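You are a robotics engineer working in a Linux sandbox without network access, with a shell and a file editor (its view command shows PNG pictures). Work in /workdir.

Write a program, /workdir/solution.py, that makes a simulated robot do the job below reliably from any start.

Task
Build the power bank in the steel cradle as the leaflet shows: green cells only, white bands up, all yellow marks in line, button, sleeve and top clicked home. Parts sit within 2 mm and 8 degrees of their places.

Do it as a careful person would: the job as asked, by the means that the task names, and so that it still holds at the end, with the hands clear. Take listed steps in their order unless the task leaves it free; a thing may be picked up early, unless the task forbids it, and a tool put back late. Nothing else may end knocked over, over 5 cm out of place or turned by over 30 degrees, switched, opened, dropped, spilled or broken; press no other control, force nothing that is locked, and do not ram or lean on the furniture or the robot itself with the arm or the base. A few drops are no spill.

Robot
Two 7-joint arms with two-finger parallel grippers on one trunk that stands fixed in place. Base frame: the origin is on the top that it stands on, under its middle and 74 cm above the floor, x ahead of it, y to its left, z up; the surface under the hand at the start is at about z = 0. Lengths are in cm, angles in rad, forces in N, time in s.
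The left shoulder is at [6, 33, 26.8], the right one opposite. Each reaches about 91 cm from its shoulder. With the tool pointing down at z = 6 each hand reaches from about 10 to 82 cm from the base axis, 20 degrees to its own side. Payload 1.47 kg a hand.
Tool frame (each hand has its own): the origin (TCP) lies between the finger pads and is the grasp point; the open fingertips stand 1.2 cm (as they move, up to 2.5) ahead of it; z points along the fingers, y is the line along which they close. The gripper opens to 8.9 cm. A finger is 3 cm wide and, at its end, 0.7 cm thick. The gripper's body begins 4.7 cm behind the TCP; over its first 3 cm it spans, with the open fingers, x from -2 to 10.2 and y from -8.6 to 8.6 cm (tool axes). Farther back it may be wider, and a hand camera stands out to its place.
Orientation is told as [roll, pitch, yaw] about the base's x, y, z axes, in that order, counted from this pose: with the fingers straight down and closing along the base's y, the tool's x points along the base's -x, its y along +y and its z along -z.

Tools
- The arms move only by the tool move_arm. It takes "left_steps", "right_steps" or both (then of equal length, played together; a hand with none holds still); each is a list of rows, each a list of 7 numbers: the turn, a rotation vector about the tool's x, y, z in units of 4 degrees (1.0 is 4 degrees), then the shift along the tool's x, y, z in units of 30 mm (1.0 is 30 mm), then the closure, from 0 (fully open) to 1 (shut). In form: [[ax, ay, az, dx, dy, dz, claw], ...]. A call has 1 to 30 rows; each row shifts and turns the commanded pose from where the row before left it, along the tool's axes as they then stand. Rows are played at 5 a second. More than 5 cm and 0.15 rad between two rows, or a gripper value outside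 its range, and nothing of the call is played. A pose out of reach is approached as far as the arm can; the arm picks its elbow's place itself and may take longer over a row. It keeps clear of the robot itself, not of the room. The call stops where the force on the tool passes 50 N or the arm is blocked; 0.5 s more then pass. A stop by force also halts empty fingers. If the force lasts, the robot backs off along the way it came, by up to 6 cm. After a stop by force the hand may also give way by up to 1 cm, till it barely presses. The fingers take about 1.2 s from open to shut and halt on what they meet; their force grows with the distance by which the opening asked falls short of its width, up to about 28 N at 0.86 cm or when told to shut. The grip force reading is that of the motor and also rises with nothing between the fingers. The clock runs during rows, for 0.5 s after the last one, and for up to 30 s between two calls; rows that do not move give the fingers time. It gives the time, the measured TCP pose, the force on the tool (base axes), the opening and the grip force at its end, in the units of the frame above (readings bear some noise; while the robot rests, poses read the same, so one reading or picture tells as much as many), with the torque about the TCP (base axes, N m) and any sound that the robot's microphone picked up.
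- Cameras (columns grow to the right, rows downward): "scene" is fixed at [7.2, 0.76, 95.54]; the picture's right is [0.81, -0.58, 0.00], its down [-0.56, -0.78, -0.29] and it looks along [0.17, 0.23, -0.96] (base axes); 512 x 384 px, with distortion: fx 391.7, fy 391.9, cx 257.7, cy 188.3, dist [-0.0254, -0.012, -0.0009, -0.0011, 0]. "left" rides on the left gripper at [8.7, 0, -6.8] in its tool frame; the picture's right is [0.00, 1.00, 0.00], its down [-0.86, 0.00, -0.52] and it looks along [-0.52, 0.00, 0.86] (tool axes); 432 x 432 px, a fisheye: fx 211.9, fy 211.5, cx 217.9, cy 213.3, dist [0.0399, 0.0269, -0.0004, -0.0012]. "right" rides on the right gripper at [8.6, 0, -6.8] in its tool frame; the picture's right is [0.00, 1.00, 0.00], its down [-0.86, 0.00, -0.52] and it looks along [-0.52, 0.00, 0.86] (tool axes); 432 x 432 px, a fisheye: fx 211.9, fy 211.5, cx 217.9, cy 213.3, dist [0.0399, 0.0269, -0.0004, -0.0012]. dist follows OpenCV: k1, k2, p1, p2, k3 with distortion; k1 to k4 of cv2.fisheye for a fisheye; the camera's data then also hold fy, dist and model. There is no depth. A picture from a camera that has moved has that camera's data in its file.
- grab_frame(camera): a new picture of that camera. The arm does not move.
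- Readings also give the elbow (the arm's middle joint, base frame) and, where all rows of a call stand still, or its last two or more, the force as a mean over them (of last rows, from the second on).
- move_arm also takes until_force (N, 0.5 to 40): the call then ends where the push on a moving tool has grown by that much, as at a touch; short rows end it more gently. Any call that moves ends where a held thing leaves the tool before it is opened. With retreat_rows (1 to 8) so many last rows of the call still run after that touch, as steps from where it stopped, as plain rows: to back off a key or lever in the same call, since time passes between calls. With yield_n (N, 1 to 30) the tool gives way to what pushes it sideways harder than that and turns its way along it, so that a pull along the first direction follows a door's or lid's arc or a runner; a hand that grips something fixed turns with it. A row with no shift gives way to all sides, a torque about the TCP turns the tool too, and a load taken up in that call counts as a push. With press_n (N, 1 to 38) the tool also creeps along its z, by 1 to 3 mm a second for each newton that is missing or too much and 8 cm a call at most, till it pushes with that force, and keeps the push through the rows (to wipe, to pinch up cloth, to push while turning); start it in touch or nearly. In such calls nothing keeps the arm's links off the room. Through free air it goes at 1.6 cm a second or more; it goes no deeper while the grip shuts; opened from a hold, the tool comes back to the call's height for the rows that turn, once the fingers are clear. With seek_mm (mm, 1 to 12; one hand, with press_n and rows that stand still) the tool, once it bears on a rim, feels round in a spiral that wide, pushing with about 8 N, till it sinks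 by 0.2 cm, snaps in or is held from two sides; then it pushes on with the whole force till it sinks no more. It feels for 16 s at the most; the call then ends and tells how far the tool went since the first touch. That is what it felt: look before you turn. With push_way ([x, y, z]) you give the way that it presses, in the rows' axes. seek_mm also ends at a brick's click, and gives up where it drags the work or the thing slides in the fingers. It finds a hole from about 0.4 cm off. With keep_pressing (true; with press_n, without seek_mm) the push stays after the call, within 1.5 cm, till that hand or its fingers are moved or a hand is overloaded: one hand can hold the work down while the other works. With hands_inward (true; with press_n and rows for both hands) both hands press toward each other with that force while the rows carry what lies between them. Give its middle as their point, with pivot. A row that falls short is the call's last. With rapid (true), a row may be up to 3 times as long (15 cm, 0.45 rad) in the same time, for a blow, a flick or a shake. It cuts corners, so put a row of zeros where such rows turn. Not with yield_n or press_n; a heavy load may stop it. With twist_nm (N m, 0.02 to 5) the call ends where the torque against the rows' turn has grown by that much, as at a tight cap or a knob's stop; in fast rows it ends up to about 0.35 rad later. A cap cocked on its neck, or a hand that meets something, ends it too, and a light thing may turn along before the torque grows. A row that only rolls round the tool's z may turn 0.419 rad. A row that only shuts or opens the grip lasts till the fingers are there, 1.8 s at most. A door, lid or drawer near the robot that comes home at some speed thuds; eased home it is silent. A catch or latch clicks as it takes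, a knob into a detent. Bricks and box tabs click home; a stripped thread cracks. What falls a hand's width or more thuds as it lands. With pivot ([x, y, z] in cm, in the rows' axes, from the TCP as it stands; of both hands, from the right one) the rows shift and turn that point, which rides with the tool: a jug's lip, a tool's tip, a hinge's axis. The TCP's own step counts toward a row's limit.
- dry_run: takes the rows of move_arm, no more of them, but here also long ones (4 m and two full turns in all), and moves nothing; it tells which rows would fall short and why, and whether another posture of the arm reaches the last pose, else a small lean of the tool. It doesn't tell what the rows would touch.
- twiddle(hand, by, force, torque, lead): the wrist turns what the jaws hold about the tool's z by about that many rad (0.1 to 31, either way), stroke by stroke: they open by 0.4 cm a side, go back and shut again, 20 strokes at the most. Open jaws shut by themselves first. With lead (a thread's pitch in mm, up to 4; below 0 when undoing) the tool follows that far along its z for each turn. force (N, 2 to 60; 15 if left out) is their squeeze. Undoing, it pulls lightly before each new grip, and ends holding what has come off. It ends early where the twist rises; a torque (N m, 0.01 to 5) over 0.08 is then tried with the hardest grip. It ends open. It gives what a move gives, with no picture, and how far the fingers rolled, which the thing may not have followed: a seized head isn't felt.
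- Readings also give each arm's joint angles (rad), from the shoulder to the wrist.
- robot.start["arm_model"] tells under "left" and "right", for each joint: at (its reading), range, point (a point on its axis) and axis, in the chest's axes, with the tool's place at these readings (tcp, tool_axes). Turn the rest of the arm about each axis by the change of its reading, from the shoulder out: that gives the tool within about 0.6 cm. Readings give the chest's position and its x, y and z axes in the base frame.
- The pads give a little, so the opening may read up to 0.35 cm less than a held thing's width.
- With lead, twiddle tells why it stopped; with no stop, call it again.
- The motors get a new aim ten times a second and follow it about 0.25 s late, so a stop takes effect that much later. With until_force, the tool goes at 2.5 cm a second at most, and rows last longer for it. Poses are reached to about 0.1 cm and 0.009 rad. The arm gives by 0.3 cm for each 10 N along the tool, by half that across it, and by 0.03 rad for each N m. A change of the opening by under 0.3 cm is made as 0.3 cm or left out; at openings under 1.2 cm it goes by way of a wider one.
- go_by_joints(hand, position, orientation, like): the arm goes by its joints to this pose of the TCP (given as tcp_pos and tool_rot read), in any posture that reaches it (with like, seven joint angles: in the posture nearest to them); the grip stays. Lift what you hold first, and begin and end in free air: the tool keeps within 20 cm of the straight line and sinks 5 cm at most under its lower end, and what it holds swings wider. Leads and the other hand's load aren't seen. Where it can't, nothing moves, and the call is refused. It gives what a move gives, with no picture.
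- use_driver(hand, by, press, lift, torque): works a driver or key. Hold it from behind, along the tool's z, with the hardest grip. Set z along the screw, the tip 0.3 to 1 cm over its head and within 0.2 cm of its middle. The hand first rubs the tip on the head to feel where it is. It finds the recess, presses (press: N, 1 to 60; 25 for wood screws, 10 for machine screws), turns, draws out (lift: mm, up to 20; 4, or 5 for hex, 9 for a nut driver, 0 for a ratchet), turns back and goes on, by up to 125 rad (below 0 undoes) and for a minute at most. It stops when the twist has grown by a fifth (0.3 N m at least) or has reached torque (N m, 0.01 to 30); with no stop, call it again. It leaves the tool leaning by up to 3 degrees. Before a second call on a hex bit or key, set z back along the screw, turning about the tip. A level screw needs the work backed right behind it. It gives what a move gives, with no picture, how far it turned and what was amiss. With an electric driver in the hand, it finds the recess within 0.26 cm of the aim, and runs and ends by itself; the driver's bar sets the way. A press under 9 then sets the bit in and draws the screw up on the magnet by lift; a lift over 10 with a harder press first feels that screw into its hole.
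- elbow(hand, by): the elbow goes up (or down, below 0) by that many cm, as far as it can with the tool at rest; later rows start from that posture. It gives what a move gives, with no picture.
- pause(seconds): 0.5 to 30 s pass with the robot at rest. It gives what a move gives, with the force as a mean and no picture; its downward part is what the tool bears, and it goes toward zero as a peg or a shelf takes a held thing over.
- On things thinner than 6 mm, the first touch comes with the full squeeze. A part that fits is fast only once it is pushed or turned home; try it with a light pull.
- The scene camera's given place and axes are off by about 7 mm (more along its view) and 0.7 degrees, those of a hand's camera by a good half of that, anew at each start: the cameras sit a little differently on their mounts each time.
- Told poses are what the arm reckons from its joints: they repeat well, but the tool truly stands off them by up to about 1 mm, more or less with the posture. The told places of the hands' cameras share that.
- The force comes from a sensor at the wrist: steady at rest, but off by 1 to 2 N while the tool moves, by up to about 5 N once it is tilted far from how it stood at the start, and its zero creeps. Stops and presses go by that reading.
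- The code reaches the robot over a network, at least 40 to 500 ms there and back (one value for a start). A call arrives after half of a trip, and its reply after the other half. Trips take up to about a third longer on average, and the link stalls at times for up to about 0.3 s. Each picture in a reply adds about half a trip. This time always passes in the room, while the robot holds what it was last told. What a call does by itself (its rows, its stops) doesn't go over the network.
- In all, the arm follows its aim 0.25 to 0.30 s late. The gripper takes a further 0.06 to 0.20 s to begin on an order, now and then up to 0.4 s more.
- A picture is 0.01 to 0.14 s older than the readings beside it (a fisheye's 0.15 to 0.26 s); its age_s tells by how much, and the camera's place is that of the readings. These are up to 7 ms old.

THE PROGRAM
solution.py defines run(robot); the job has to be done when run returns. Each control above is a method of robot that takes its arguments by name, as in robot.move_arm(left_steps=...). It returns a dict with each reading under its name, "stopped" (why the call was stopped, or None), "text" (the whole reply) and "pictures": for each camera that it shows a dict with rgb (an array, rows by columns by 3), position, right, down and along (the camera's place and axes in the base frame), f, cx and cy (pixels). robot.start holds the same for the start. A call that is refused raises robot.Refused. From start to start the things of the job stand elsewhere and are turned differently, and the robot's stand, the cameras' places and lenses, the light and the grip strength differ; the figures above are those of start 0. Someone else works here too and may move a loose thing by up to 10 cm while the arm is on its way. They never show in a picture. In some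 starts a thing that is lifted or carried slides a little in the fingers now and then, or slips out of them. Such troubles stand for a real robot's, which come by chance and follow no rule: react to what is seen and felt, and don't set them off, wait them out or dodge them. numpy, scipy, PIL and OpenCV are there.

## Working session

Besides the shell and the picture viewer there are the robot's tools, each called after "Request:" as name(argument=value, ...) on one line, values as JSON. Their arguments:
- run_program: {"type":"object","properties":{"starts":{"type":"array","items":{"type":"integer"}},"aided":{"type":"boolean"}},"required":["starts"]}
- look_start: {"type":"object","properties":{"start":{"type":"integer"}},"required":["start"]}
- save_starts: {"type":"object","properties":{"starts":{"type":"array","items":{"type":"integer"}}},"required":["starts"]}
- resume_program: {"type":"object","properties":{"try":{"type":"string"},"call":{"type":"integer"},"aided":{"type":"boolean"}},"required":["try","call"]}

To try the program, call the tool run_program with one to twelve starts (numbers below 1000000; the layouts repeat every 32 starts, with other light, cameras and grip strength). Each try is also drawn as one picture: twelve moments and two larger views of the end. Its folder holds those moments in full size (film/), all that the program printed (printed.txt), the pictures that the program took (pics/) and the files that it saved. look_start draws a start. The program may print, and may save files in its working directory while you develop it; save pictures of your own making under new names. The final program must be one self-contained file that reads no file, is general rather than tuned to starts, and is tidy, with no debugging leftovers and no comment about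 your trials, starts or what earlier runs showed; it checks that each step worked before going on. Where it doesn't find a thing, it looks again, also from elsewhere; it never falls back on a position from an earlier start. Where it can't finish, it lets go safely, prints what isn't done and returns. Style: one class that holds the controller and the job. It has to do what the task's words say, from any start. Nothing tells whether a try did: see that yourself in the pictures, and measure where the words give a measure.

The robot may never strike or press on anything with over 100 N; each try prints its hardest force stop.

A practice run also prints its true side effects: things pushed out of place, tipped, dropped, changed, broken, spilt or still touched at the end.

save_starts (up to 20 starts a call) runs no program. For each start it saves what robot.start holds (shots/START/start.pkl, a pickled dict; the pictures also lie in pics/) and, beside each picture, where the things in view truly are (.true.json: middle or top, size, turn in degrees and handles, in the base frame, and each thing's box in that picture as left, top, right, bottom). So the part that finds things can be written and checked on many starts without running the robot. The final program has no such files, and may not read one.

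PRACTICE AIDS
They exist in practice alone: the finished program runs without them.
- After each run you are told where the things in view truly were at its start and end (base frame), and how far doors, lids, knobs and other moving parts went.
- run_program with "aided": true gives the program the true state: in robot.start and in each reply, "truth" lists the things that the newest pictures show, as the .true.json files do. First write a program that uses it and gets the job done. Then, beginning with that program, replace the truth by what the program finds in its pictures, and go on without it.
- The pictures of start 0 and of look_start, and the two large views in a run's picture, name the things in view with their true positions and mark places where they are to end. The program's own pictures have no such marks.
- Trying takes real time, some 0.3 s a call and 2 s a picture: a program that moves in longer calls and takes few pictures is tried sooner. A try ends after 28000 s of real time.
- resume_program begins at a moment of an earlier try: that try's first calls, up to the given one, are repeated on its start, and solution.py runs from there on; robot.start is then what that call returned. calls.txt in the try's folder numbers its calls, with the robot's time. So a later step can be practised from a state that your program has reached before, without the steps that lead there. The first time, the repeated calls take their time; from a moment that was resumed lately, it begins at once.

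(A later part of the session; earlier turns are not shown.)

View /workdir/v/a.png

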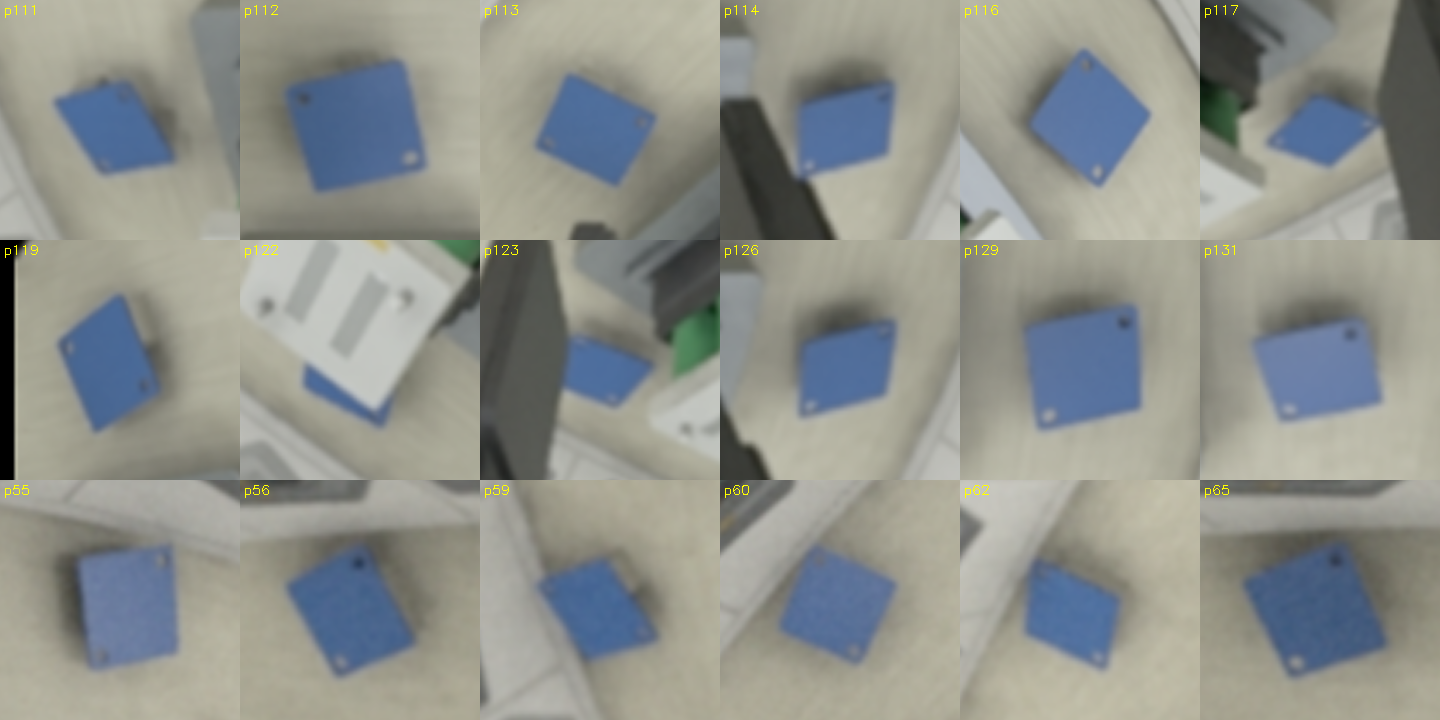

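```bash
cd /workdir; wc -l src/*.py; cat src/m0c.py src/init.py
```

```text
    27 src/init.py
    92 src/m0.py
    28 src/m0b.py
   117 src/m0c.py
   370 src/m1.py
   165 src/m2.py
   282 src/m3.py
   552 src/m4.py
   198 src/m5.py
  1831 total
def sign(spots, beside, normals, size, colour, contrast):
    """Patches that stand out from what lies beside them and so tell which way round a thing is."""
    return Record(spots=np.array(spots, float), beside=np.array(beside, float), size=size,
                  normals=np.array(normals, float), mix=np.array(colour) / contrast)


def yellow_mark(y, z, size, contrast, normal=UP):
    return sign([(-0.2, y, z), (0.2, y, z)], [(-1.2, y, z), (1.2, y, z)], [normal] * 2, size,
                (0, 1, -1), contrast)


def white_band(radius, z, plain_z):
    ring = Rotation.from_rotvec(np.outer(np.arange(12) * np.pi / 6, UP)).apply((1, 0, 0))
    return sign(radius * ring + z * UP, radius * ring + plain_z * UP, ring, 0.45, (0, 1, 1), 0.2)


def hollows(spots, beside, normal, size):
    return sign(spots, beside, [normal] * len(spots), size, (-1, 0, 0), 0.25)


def kind(name, solids, lines=(), marks=(), signs=(), cover=(), colour=None, fill=0.9, clear=0.8,
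         height=None, sides=1, same_sides=False, tube=False, falls=None, count=1, width=0, hold=None):
    """What a thing looks like and how it is held.

    fill, clear: the shares of its inside that have its colour, and of its edges that show.
    cover: solids of another colour. sides: how often its outline repeats in a turn (0: round).
    falls: the angle by which it may have tipped after a drop. hold: where the fingertips go.
    """
    body = solids[0]
    height = height or max(solid.high for solid in solids)
    middle = pose((0, 0, height / 2))
    twins = [flat_pose(0, 0, k * np.pi / 2) for k in range(1 if same_sides else 4)]
    if signs and hold:
        twins += [middle @ pose(turn=(np.pi, 0, 0)) @ inverse(middle) @ twin for twin in twins]
    rests = [(np.eye(4), 2 * np.pi / sides if sides else 0)]
    if falls:
        rests.append((pose(turn=(falls, 0, 0)), np.pi))
    inner = body.middle + body.half * list(itertools.product((-0.6, -0.2, 0.2, 0.6), repeat=3))
    if tube:
        inner[:, :2] *= 0.93 * body.half[0] / np.abs(inner[:, :2]).max(1, keepdims=True)
    hull = np.vstack([np.insert(s.ring, 2, z, axis=1) for s in solids for z in (s.low, s.high)])
    return Record(name=name, solids=solids, shapes=[*solids, *lines, *marks], signs=signs,
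                  cover=Record(solids=cover), colour=np.array(colour), fill=fill, clear=clear,
                  height=height, middle=middle[:3, 3], hull=hull, inner=inner, round=not sides,
                  twins=twins, rests=rests, count=count, width=width, hold=hold)


# Colours are ranges of brightness, redness and blueness, as logarithms relative to the table.
ANY, GREY_RED, GREY_BLUE = (-9, 9), (-0.16, 0.08), (0.06, 0.45)
ON_ITS_SIDE, FACE_DOWN = np.pi / 2, np.pi
CRADLE = kind("cradle", [prism(0, 0, 0, 1.6, 4.76, corner=0.75), prism(0, 0, 1.6, 2.45, 3.16)],
              lines=[flat(0, 0, 2.45, 2.7)], marks=[flat(0, -4, 1.6, 0.7, 0.3)],
              signs=[yellow_mark(-4, 1.6, 0.6, 0.25)],
              colour=[(-1.3, 0.5), GREY_RED, GREY_BLUE], clear=0.65, sides=4)
SHELL = kind("shell", [prism(0, 0, 0, 2.55, 2.47, corner=0.38), prism(0, 0, 2.55, 3.55, 2.27)],
             lines=[flat(0, 0, 3.55, 2.08)], marks=[prism(0, -2.5, 1.1, 2.35, 0.5, 0.02)],
             signs=[yellow_mark(-2.5, 1.6, 1.0, 0.2, (0, -1, 0))],
             colour=[(-9, -1.2), (-0.27, 9), (-0.05, 9)], clear=0.62, height=3.6, sides=4,
             falls=ON_ITS_SIDE, width=5.0, hold=(0, 0, 1.6))
CELL = kind("cell", [disc(0, 0, 0, 6.4, 0.88)],
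            lines=[flat(0, 0, 6.4, 0.52, corner=0.52)], marks=[disc(0, 0, 5.43, 5.89, 0.89)],
            signs=[white_band(0.89, 5.66, 4.6)],
            colour=[ANY, (-9, -0.2), (-9, -0.1)], height=6.5, sides=0, same_sides=True,
            falls=ON_ITS_SIDE, count=4, width=1.8, hold=(0, 0, 5.2))
CAP = kind("cap", [prism(0, 0, 0, 0.9, 2.23, corner=0.2)],
           lines=[flat(0.7, 0, 0.9, 0.3, 1.3), flat(-0.7, 0, 0.9, 0.3, 1.3)],
           marks=[flat(0, -2.08, 0.9, 0.5, 0.15)], signs=[yellow_mark(-2.05, 0.9, 0.35, 0.08)],
           colour=[(-0.45, 9), GREY_RED, (0.05, 0.45)], fill=0.8, sides=2,
           falls=FACE_DOWN, width=4.45, hold=(0, 0, 0.15))
SOCKETS = prism(-0.4, 0.85, 0.2, 1.5, 1.28, 0.76, 0.2)
BOARD = kind("board", [prism(0, 0, 0, 0.14, 1.9, corner=0.3), SOCKETS], cover=[SOCKETS],
             lines=[flat(1.4, 1.4, 0.14, 0.2, corner=0.2), flat(-1.4, -1.4, 0.14, 0.2, corner=0.2)],
             marks=[flat(0, -1.74, 0.14, 0.5, 0.18)], signs=[yellow_mark(-1.72, 0.14, 0.36, 0.2)],
             colour=[ANY, (-9, -0.09), (0.27, 9)], fill=0.55,
             falls=FACE_DOWN, width=2.6, hold=(-0.4, 0.85, 0.6))
BUTTON = kind("button", [disc(0, 0, 0, 1.02, 0.59)],
              signs=[hollows([(0, 0, 0)] * 2, [(0.44, 0, 0), (0, 0.44, 0)], -UP, 0.5)],
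              colour=[ANY, (0.25, 9), (-9, -0.1)], height=1.1, sides=0, same_sides=True,
              falls=ON_ITS_SIDE, width=1.2, hold=(0, 0, 0.2))
SLEEVE = kind("sleeve", [prism(0, 0, 0, 5.32, 2.5, corner=0.44)], tube=True,
              lines=[flat(0, 0, 5.32, 2.33, corner=0.28)],
              colour=[ANY, (-9, -0.35), (-0.1, 0.35)], fill=0.7, clear=0.75, height=5.4, sides=4,
              same_sides=True, falls=ON_ITS_SIDE, width=5.0, hold=(0, 0, 3.4))
TOP = kind("top", [prism(0, 0, 0.45, 1.08, 2.5, corner=0.44), prism(0, 0, 0, 0.45, 2.29, corner=0.2)],
           lines=[flat(-0.4, 0.86, 1.08, 1.45, 0.89), flat(0, -0.78, 1.08, 0.75, corner=0.75)],
           marks=[flat(0, -2.1, 1.08, 0.62, 0.2)], signs=[yellow_mark(-2.1, 1.08, 0.4, 0.2)],
           colour=[(-1.7, -0.4), GREY_RED, GREY_BLUE], fill=0.5, height=1.1,
           falls=FACE_DOWN, width=5.0, hold=(0, 0, 0.3))
PARTS = [SHELL, CELL, CAP, BOARD, BUTTON, SLEEVE, TOP]

# The fixed bench in the cradle's frame: two walls, the cell stand, its rusty cell, two instruments.
BENCH = kind("bench", [prism(-33.3, 0, 0, 150, 5, 150), prism(0, 42, 0, 150, 150, 5),
                       prism(18, -3.5, 0, 2.2, 2, 10.8), prism(18, 0.8, 0, 7.1, 0.9, 0.9),
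                       prism(54, 13.5, 0, 9.4, 19.5, 5.5), prism(54, 29.4, 0, 28, 21, 7.8)])
LEAFLET = kind("leaflet", [prism(0, 0.15, 0, 29.5, 21, 0.15), prism(0, 0, 9, 30, 21, 1.2)])
LEAFLET_LEAN = pose(turn=(-0.44, 0, 0))
LEAFLET_LINES = np.array(list(itertools.product(np.arange(13, 18.1, 0.25), np.radians(range(-4, 5)))))
LEAFLET_SHIFTS = np.arange(-7, 7.1, 0.5)


def step(part, on, seat, rim, let_go=None, turns=(0,), click=False, fingertips=None):
    """A step of the leaflet. Heights are those of the part's foot: where it would meet a rim and
    where it is let go. fingertips: their opening, if the part is pushed home after letting go."""
    return Record(kind=part, on=on, seat=pose(seat), rim=rim, let_go=let_go or seat[2],
                  turns=np.radians(turns), click=click, fingertips=fingertips)


STEPS = [
    step(SHELL, CRADLE, (0, 0, 1.6), 2.45),
    *(step(CELL, SHELL, (x, y, 1.9), 5.2, 3.6, range(0, 360, 45))
      for x, y in itertools.product((1.05, -1.05), repeat=2)),
    step(CAP, SHELL, (0, 0, 7.7), 8.4),
    step(BOARD, CAP, (0, 0, 8.65), 9.3),
    step(BUTTON, BOARD, (0, -0.78, 9.2), 9.7, 9.35, (90,), click=True),
    step(SLEEVE, CAP, (0, 0, 4.2), 8.7, 4.35, (0, 90, 180, 270), click=True, fingertips=4.2),
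    step(TOP, SLEEVE, (0, 0, 9.1), 9.9, 9.55, click=True, fingertips=3.7)]

CLEAR_HEIGHT = 8.5  # cm; above this the hand clears all loose parts
SELF_GAP = 3.3  # cm that the links keep from each other
ELBOW_GAP, WRIST_GAP = 4.0, 2.0  # cm that these keep from the room
FINGER_LEEWAY = 1.3  # cm by which the fingers may come nearer
LEAST_ROOM = -0.7  # cm of the safety margins that may be used up where there is no other way
FOREARM_ROLL = 2.62  # rad; beyond it the robot swings the elbow out by itself
LEANS = np.radians([*range(-40, 71, 10), -35, 65])
MOUNT_SPREAD = np.array([0.3, 0.3, 0.4, 0.006, 0.006, 0.006])
JOINT_WEIGHTS = np.array([1, 1, 1, 1, 0.7, 0.7, 0.35])


class PowerBankBuilder:
    """Drives the arms, keeps a model of the bench from the hand cameras and builds the power bank."""

    def __init__(self, robot):
        self.robot, self.state = robot, dict(robot.start)
        self.random = np.random.default_rng(0)
        self.hand, self.claw = "left", {"left": 0.0, "right": 0.0}
        self.arms = {hand: self.read_arm(hand) for hand in self.claw}
        self.mounts = {hand: np.eye(4) for hand in self.claw}
        self.views_taken, self.table_colour = {hand: 0 for hand in self.claw}, {}
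        self.fixtures, self.stack, self.loose, self.landmarks, self.held = [], [], [], [], None
        self.tumbled, self.failed_grips, self.clicks, self.strikes = set(), [], 0, 0
        self.last_view, self.lens, self.viewpoints = {}, {}, []
        self.patches, self.unseen = np.zeros((0, 3)), np.zeros(0)
        self.leaflet_scores = np.zeros((len(LEAFLET_LINES), len(LEAFLET_SHIFTS)))
```

```bash
cd /workdir; cat src/m3.py
```

```text
    # ------------------------------------------------------------------ finding things

    def others(self, *apart):
        """All that stands on the bench or is in the hand, apart from these things."""
        things = [*self.fixtures, *self.stack, *self.loose]
        if self.held:
            self.held.pose = self.tool() @ self.held.in_hand
            things.append(self.held)
        return [thing for thing in things if all(thing is not t for t in apart)]

    def ground(self, spacing):
        """A grid over the part of the table where things may lie."""
        frame, spans = np.eye(4), ((8, 80), (-65, 65))
        if self.stack:
            frame, spans = self.stack[0].pose, ((-27.5, 32), (-38, 26))
        xs, ys = np.meshgrid(*(np.arange(*span, spacing) for span in spans))
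        return apply(frame, np.stack([xs, ys, 0 * xs], -1))

    def read_colours(self, view):
        """Gives a view each pixel's brightness, redness and blueness relative to the table."""
        logs = np.log(view.rgb + 8)
        shades = np.stack([logs.mean(2), logs[..., 0] - logs[..., 1], logs[..., 2] - logs[..., 1]], 2)
        spots = self.ground(1.5).reshape(-1, 3)
        spots = spots[np.linalg.norm(spots - view.told[:3, 3], axis=1) < 1.8 * view.told[2, 3] + 8]
        spots = spots[self.in_sight(view, spots, self.others())]
        if len(spots) > 40:
            seen = self.sample(shades, self.project(view, spots))
            low, high = np.percentile(seen[:, 2], (5, 25))
            table = np.median(seen[(seen[:, 2] >= low) & (seen[:, 2] <= high)], axis=0)
            alike = (np.abs(seen - table) < (0.6, 0.05, 0.05)).all(1)
            self.table_colour[view.hand] = np.median(seen[alike], axis=0) if alike.any() else table
        table = self.table_colour.get(view.hand, np.median(shades, (0, 1)))
        view.shades = (shades - table).astype(np.float32)

    @staticmethod
    def coloured(view, kind):
        return cv2.inRange(view.shades, *map(tuple, kind.colour.T.tolist())).astype(np.float32) / 255

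    @staticmethod
    def resting(kind, turn, spot):
        """The pose, so turned, with the thing's middle over a spot and its foot at its level."""
        lowest = (kind.hull @ turn[:3, :3].T)[:, 2].min()
        return pose(np.subtract(spot, [*(turn[:3, :3] @ kind.middle)[:2], lowest]), turn[:3, :3])

    @staticmethod
    def middle(thing):
        return apply(thing.pose, thing.kind.middle)

    def distance(self, view, thing):
        return np.linalg.norm(self.middle(thing) - self.camera(view)[:3, 3])

    def filled(self, view, thing, others):
        """How much of a thing's inside is in sight, and how much of that has its colour."""
        inner = apply(thing.pose, thing.kind.inner)
        seen = self.in_sight(view, inner, others)
        bare = seen & self.in_sight(view, inner, [Record(kind=thing.kind.cover, pose=thing.pose)])
        share = self.sample(self.coloured(view, thing.kind), self.project(view, inner[bare]))
        return seen.mean(), min(1.0, share.mean() / thing.kind.fill) if len(share) > 4 else 0.5

    def spills(self, view, thing):
        """How much of a rim just outside a thing's outline still has the thing's colour."""
        outline = self.project(view, apply(thing.pose, thing.kind.hull)).astype(np.float32)
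        inside = np.zeros(view.rgb.shape[:2], np.uint8)
        cv2.fillConvexPoly(inside, np.rint(cv2.convexHull(outline)).astype(np.int32), 1)
        near, far = (cv2.dilate(inside, np.ones((k, k), np.uint8)) for k in (7, 13))
        return self.coloured(view, thing.kind)[far > near].mean() if inside.any() else 1.0

    def match(self, view, kind, poses, reach, others):
        """The thing that fits the view best, each pose being shifted over the table within reach."""
        colour, last = self.coloured(view, kind), view.size - 1
        distance = np.linalg.norm(poses[0][:3, 3] - self.camera(view)[:3, 3])
        steps = np.arange(0, reach, max(distance / 190, reach / (14 if len(poses) > 1 else 28)))
        shifts = np.array(list(itertools.product(np.r_[-steps[:0:-1], steps], repeat=2)))
        found = []
        for guess in poses:
            edge, across = self.shown_edges(view, [Record(kind=kind, pose=guess)], others)
            inner = apply(guess, kind.inner[::3])
            inner = inner[self.in_sight(view, inner, others)]
            if len(edge) < 12 or len(inner) < 4:
                continue
            edge, across = edge[::1 + len(edge) // 110], across[::1 + len(edge) // 110]
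            points = np.vstack([edge, inner])
            rates = self.pixel_rates(view, points, np.eye(4))[..., :2]
            pixels = self.project(view, points) + (rates @ shifts.T).transpose(2, 0, 1)
            x, y = np.clip(np.rint(pixels), 0, last).astype(int).transpose(2, 0, 1)
            way = np.rint(np.arctan2(across[:, 1], across[:, 0]) * 8 / np.pi).astype(int) % 8
            score = view.edges[way, y[:, :len(edge)], x[:, :len(edge)]].mean(1, dtype=np.float32)
            score += 0.5 * np.minimum(colour[y[:, len(edge):], x[:, len(edge):]].mean(1) / kind.fill, 1)
            found.append((score.max(), flat_pose(*shifts[score.argmax()]) @ guess))
        best = None
        for _, guess in sorted(found, key=lambda entry: -entry[0])[:2]:
            thing = Record(kind=kind, pose=guess, sightings=[], misses=0)
            frame = pose(self.middle(thing))
            upright = kind.round and abs(guess[2, 2]) > 0.7
            spread = [0.3, 0.3, 0.02, 0.003, 0.003, 1e-4 if upright else 0.08]
            seen = self.fit(view, [thing], frame, spread, others)
            if seen:
                x, y, *_, yaw = seen.change
                thing.pose = frame @ flat_pose(x, y, yaw) @ inverse(frame) @ guess
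                thing.sightings, thing.fill = [seen], self.filled(view, thing, others)[1]
                thing.support = seen.support / kind.clear / (0.8 if guess[2, 2] < -0.5 else 1.0)
                thing.quality = seen.quality = thing.support * min(1.0, thing.fill / 0.8)
                best = thing if best is None or thing.quality > best.quality else best
        return best

    def track(self, view, thing):
        """Adds a sighting of a known thing, or notes that it has been moved or is gone."""
        others, distance = self.others(thing), self.distance(view, thing)
        shown, fill = self.filled(view, thing, others)
        if shown < 0.3 or distance > 55:
            return
        settled = self.views_taken[view.hand] > 3 and len(thing.sightings) > 1
        plain = shown > 0.7 and distance < 35 and thing.kind is not CRADLE
        for reach in (0.25, 1.0) if settled else (2.0,):
            found = self.match(view, thing.kind, [thing.pose], reach, others)
            if found and found.support * min(1, 0.45 + found.fill) > 0.65:
                break
        else:
            thing.misses += plain * (1 if fill > 0.4 else 3)
            if thing.misses >= min(3, 1 + len(thing.sightings)):
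                self.lose(thing)
            return
        if settled and np.linalg.norm(self.middle(found) - self.middle(thing)) > 0.25 + 0.015 * distance:
            if not plain:
                return
            self.landmarks.append(Record(**vars(thing)))
            thing.sightings, thing.pose = [], found.pose
        thing.sightings, thing.misses = thing.sightings[-7:] + found.sightings, 0

    def lose(self, thing, radius=9.0):
        """Forgets where a thing is, and marks the table round its last place as worth a look."""
        self.loose = [t for t in self.loose if t is not thing]
        if len(thing.sightings) > 1:
            self.landmarks.append(thing)
            self.tumbled.add(thing.kind.name)
        gaps = np.linalg.norm(self.patches[:, :2] - self.middle(thing)[:2], axis=1)
        self.unseen = np.maximum(self.unseen, 0.03 + np.exp(-0.5 * (gaps / radius) ** 2))

    def likely_spots(self, view, kind, turn):
        """Places where the view has the colour of a thing so turned, and no known thing is."""
        extent = np.ptp(kind.hull @ turn[:3, :3].T, axis=0)
        ground, eye = self.ground(0.4), self.camera(view)[:3, 3]
        near = np.linalg.norm(ground - eye, axis=2) < (70 if kind is CRADLE else 30 + 3 * extent.max())
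        colour, votes = self.coloured(view, kind), np.zeros(near.shape, np.float32)
        heights = extent[2] * np.array([0.2, 0.5, 0.8] if extent[2] > 3 else [0.5])
        for height in heights:
            points = ground[near] + height * UP
            vote = self.sample(colour, self.project(view, points))
            behind = eye + (points[vote > 0] - eye) * eye[2] / (eye[2] - height)
            vote[vote > 0] *= (self.in_sight(view, points[vote > 0], self.fixtures[1:])
                               & self.in_sight(view, behind, self.others(*self.fixtures[1:]), 0.35))
            votes[near] += vote / len(heights)
        size = np.sqrt(extent[0] * extent[1]) / 0.4
        inside, around = (cv2.GaussianBlur(votes, (0, 0), k * size) for k in (0.3, 0.9))
        blobs = (inside - around) / kind.fill
        window = np.ones((2 * int(size / 2) + 3,) * 2, np.uint8)
        peaks = (blobs > 0.16) & (blobs == cv2.dilate(blobs, window))
        return ground[peaks][np.argsort(-blobs[peaks])][:kind.count + 2]

    def discover(self, view, kind):
        """New things of a kind that the view shows."""
        found, reach = [], 0.8 + 0.35 * np.ptp(kind.hull, axis=0).max()
        for turn, span in kind.rests[:None if kind.name in self.tumbled else 1]:
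            yaws = np.arange(0, span, np.pi / 24) if span else [0.0]
            for spot in self.likely_spots(view, kind, turn):
                poses = [self.resting(kind, flat_pose(0, 0, yaw) @ turn, spot) for yaw in yaws]
                thing = self.match(view, kind, poses, reach, self.others())
                if thing and self.filled(view, thing, self.others())[0] > 0.5:
                    thing.quality -= max(0.0, self.spills(view, thing) - 0.2) + 0.05 * (turn[2, 2] < 0.5)
                    found.append(thing)
        return found

    def overlap(self, a, b):
        """Whether either thing's middle part lies in the other."""
        def within(thing, other):
            points = apply(inverse(other.pose) @ thing.pose, thing.kind.inner)
            return any((points @ s.normals.T < s.limits + 0.1).all(1).any() for s in other.kind.solids)
        return within(a, b) or within(b, a)

    def evidence(self, view, thing, others):
        """How well a view bears out the signs of a thing in that pose; below 0 it belies them."""
        total = 0.0
        for mark in thing.kind.signs:
            spots, beside = apply(thing.pose, mark.spots), apply(thing.pose, mark.beside)
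            towards = self.camera(view)[:3, 3] - spots
            facing = (towards * (mark.normals @ thing.pose[:3, :3].T)).sum(1)
            width = mark.size * view.focal[0] * facing / (towards ** 2).sum(1)
            shown = self.in_sight(view, np.vstack([spots, beside]), [thing, *others])
            shown = shown.reshape(2, -1).all(0) & (width > 1.2)
            shown &= facing > 0.2 * np.linalg.norm(towards, axis=1)
            if shown.any():
                shades = [self.sample(view.shades, self.project(view, p[shown])) for p in (spots, beside)]
                contrast = np.median((shades[0] - shades[1]) @ mark.mix)
                total += np.clip(contrast - 1, -1, 1) * min(1.0, (width[shown].max() - 1.2) / 2)
        return total

    def orient(self, thing):
        """Picks, among the poses with the same outline, the one that the signs bear out."""
        twins, others = thing.kind.twins, self.others(thing)
        poses = [thing.pose @ twin for twin in twins]
        scores = np.array([sum(self.evidence(seen.view, Record(kind=thing.kind, pose=T), others)
                               for seen in thing.sightings) for T in poses])
        scores += [0.6 * T[2, 2] * (abs(T[2, 2]) > 0.5) for T in poses]
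        best = int(np.argmax(scores - 1e-3 * np.arange(len(twins))))
        thing.pose = poses[best]
        for seen in thing.sightings:
            seen.points = apply(inverse(twins[best]), seen.points)
        rivals = [i for i, T in enumerate(poses) if i != best
                  and (thing.pose[2, 2] > 0.9 or T[:3, 2] @ thing.pose[:3, 2] < 0)]
        thing.margin = scores[best] - max(scores[rivals], default=-9)
        thing.rivals = [poses[i] for i in rivals if scores[best] - scores[i] < 0.9]

    def place_leaflet(self, view):
        """Scores the leaflet's possible places by where the view shows paper and where table."""
        cradle = self.stack[0].pose
        spots = np.array(list(itertools.product(np.arange(-27, 30, 0.7), np.arange(12, 20, 0.4), [0])))
        seen = apply(cradle, spots)
        near = np.linalg.norm(seen - self.camera(view)[:3, 3], axis=1) < 45
        near &= self.in_sight(view, seen, self.others(*self.fixtures[1:]), 0.3)
        if near.any():
            shades = self.sample(view.shades, self.project(view, seen[near]))
            paper = np.clip((shades[:, 2] - 0.06) / 0.04, -1, 1)
            eye = apply(inverse(cradle), self.camera(view)[:3, 3])
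            for i, (y, yaw) in enumerate(LEAFLET_LINES):
                into = inverse(flat_pose(0, y, yaw) @ LEAFLET_LEAN)
                start, ends = apply(into, eye), apply(into, spots[near])
                behind = ends[:, 1] * start[1] < 0
                share = start[1] / (start[1] - ends[behind, 1])
                crossing = start[0] + share * (ends[behind, 0] - start[0])
                self.leaflet_scores[i] += (np.abs(crossing - LEAFLET_SHIFTS[:, None]) < 21) @ paper[behind]
        line, shift = np.nonzero(self.leaflet_scores >= self.leaflet_scores.max() - 8)
        nearest = cradle @ flat_pose(0, *min(LEAFLET_LINES[line].tolist()))
        self.fixtures = [Record(kind=BENCH, pose=cradle)]
        for x in {LEAFLET_SHIFTS[shift.min()], LEAFLET_SHIFTS[shift.max()]}:
            self.fixtures.append(Record(kind=LEAFLET, pose=nearest @ flat_pose(x, 0) @ LEAFLET_LEAN))

    def clearness(self, view, points, others):
        """How surely a view would show a small thing at each of these points (0..1)."""
        gaps = np.linalg.norm(points - self.camera(view)[:3, 3], axis=1)
        return self.in_sight(view, points, others) * np.clip((40 - gaps) / 14, 0, 0.85)

    def place_cradle(self, view):
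        """Takes the cradle from a view that plainly shows it and its mark, and maps the table by it."""
        found = [thing for thing in self.discover(view, CRADLE) if thing.quality > 0.7]
        for thing in found:
            self.orient(thing)
        found = [thing for thing in found if thing.margin > 0.5]
        if found:
            cradle = max(found, key=lambda thing: thing.quality)
            cradle.seat, self.stack = np.eye(4), [cradle]
            patches = self.ground(3.0).reshape(-1, 3)
            x, y, _ = apply(inverse(cradle.pose), patches).T
            taken = (np.maximum(abs(x), abs(y)) <= 5) | (abs(x - 18) <= 2.5) & (abs(y + 3.5) <= 11)
            self.patches = patches[((y < 15) | (x > 22)) & ~taken]
            self.unseen = np.exp(-0.5 * (np.linalg.norm(self.patches - cradle.pose[:3, 3], axis=1) / 20) ** 2)

    def study(self, view):
        """Brings all that is known of the bench up to date with a new view."""
        self.views_taken[view.hand] += 1
        self.read_colours(view)
        if self.stack:
            self.track(view, self.stack[0])
        else:
            self.place_cradle(view)
        if not self.stack:
            return
        self.place_leaflet(view)
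        for thing in list(self.loose):
            self.track(view, thing)
        wanted = [k for k in PARTS if sum(t.kind is k for t in self.others(*self.loose)) < k.count]
        found = [t for t in self.loose if len(t.sightings) < 2 and t.sightings[-1].view is not view]
        self.loose = [thing for thing in self.loose if all(thing is not t for t in found)]
        found += [thing for k in wanted for thing in self.discover(view, k)]
        for thing in sorted(found, key=lambda thing: -thing.quality):
            if thing.quality > 0.7 and not any(self.overlap(thing, t) for t in self.others()):
                self.loose.append(thing)
        self.adjust([self.stack[0], *self.loose, *self.landmarks])
        for thing in self.loose:
            if thing.sightings[-1].view is view:
                self.orient(thing)
        self.unseen *= 1 - self.clearness(view, self.patches, self.others())
```

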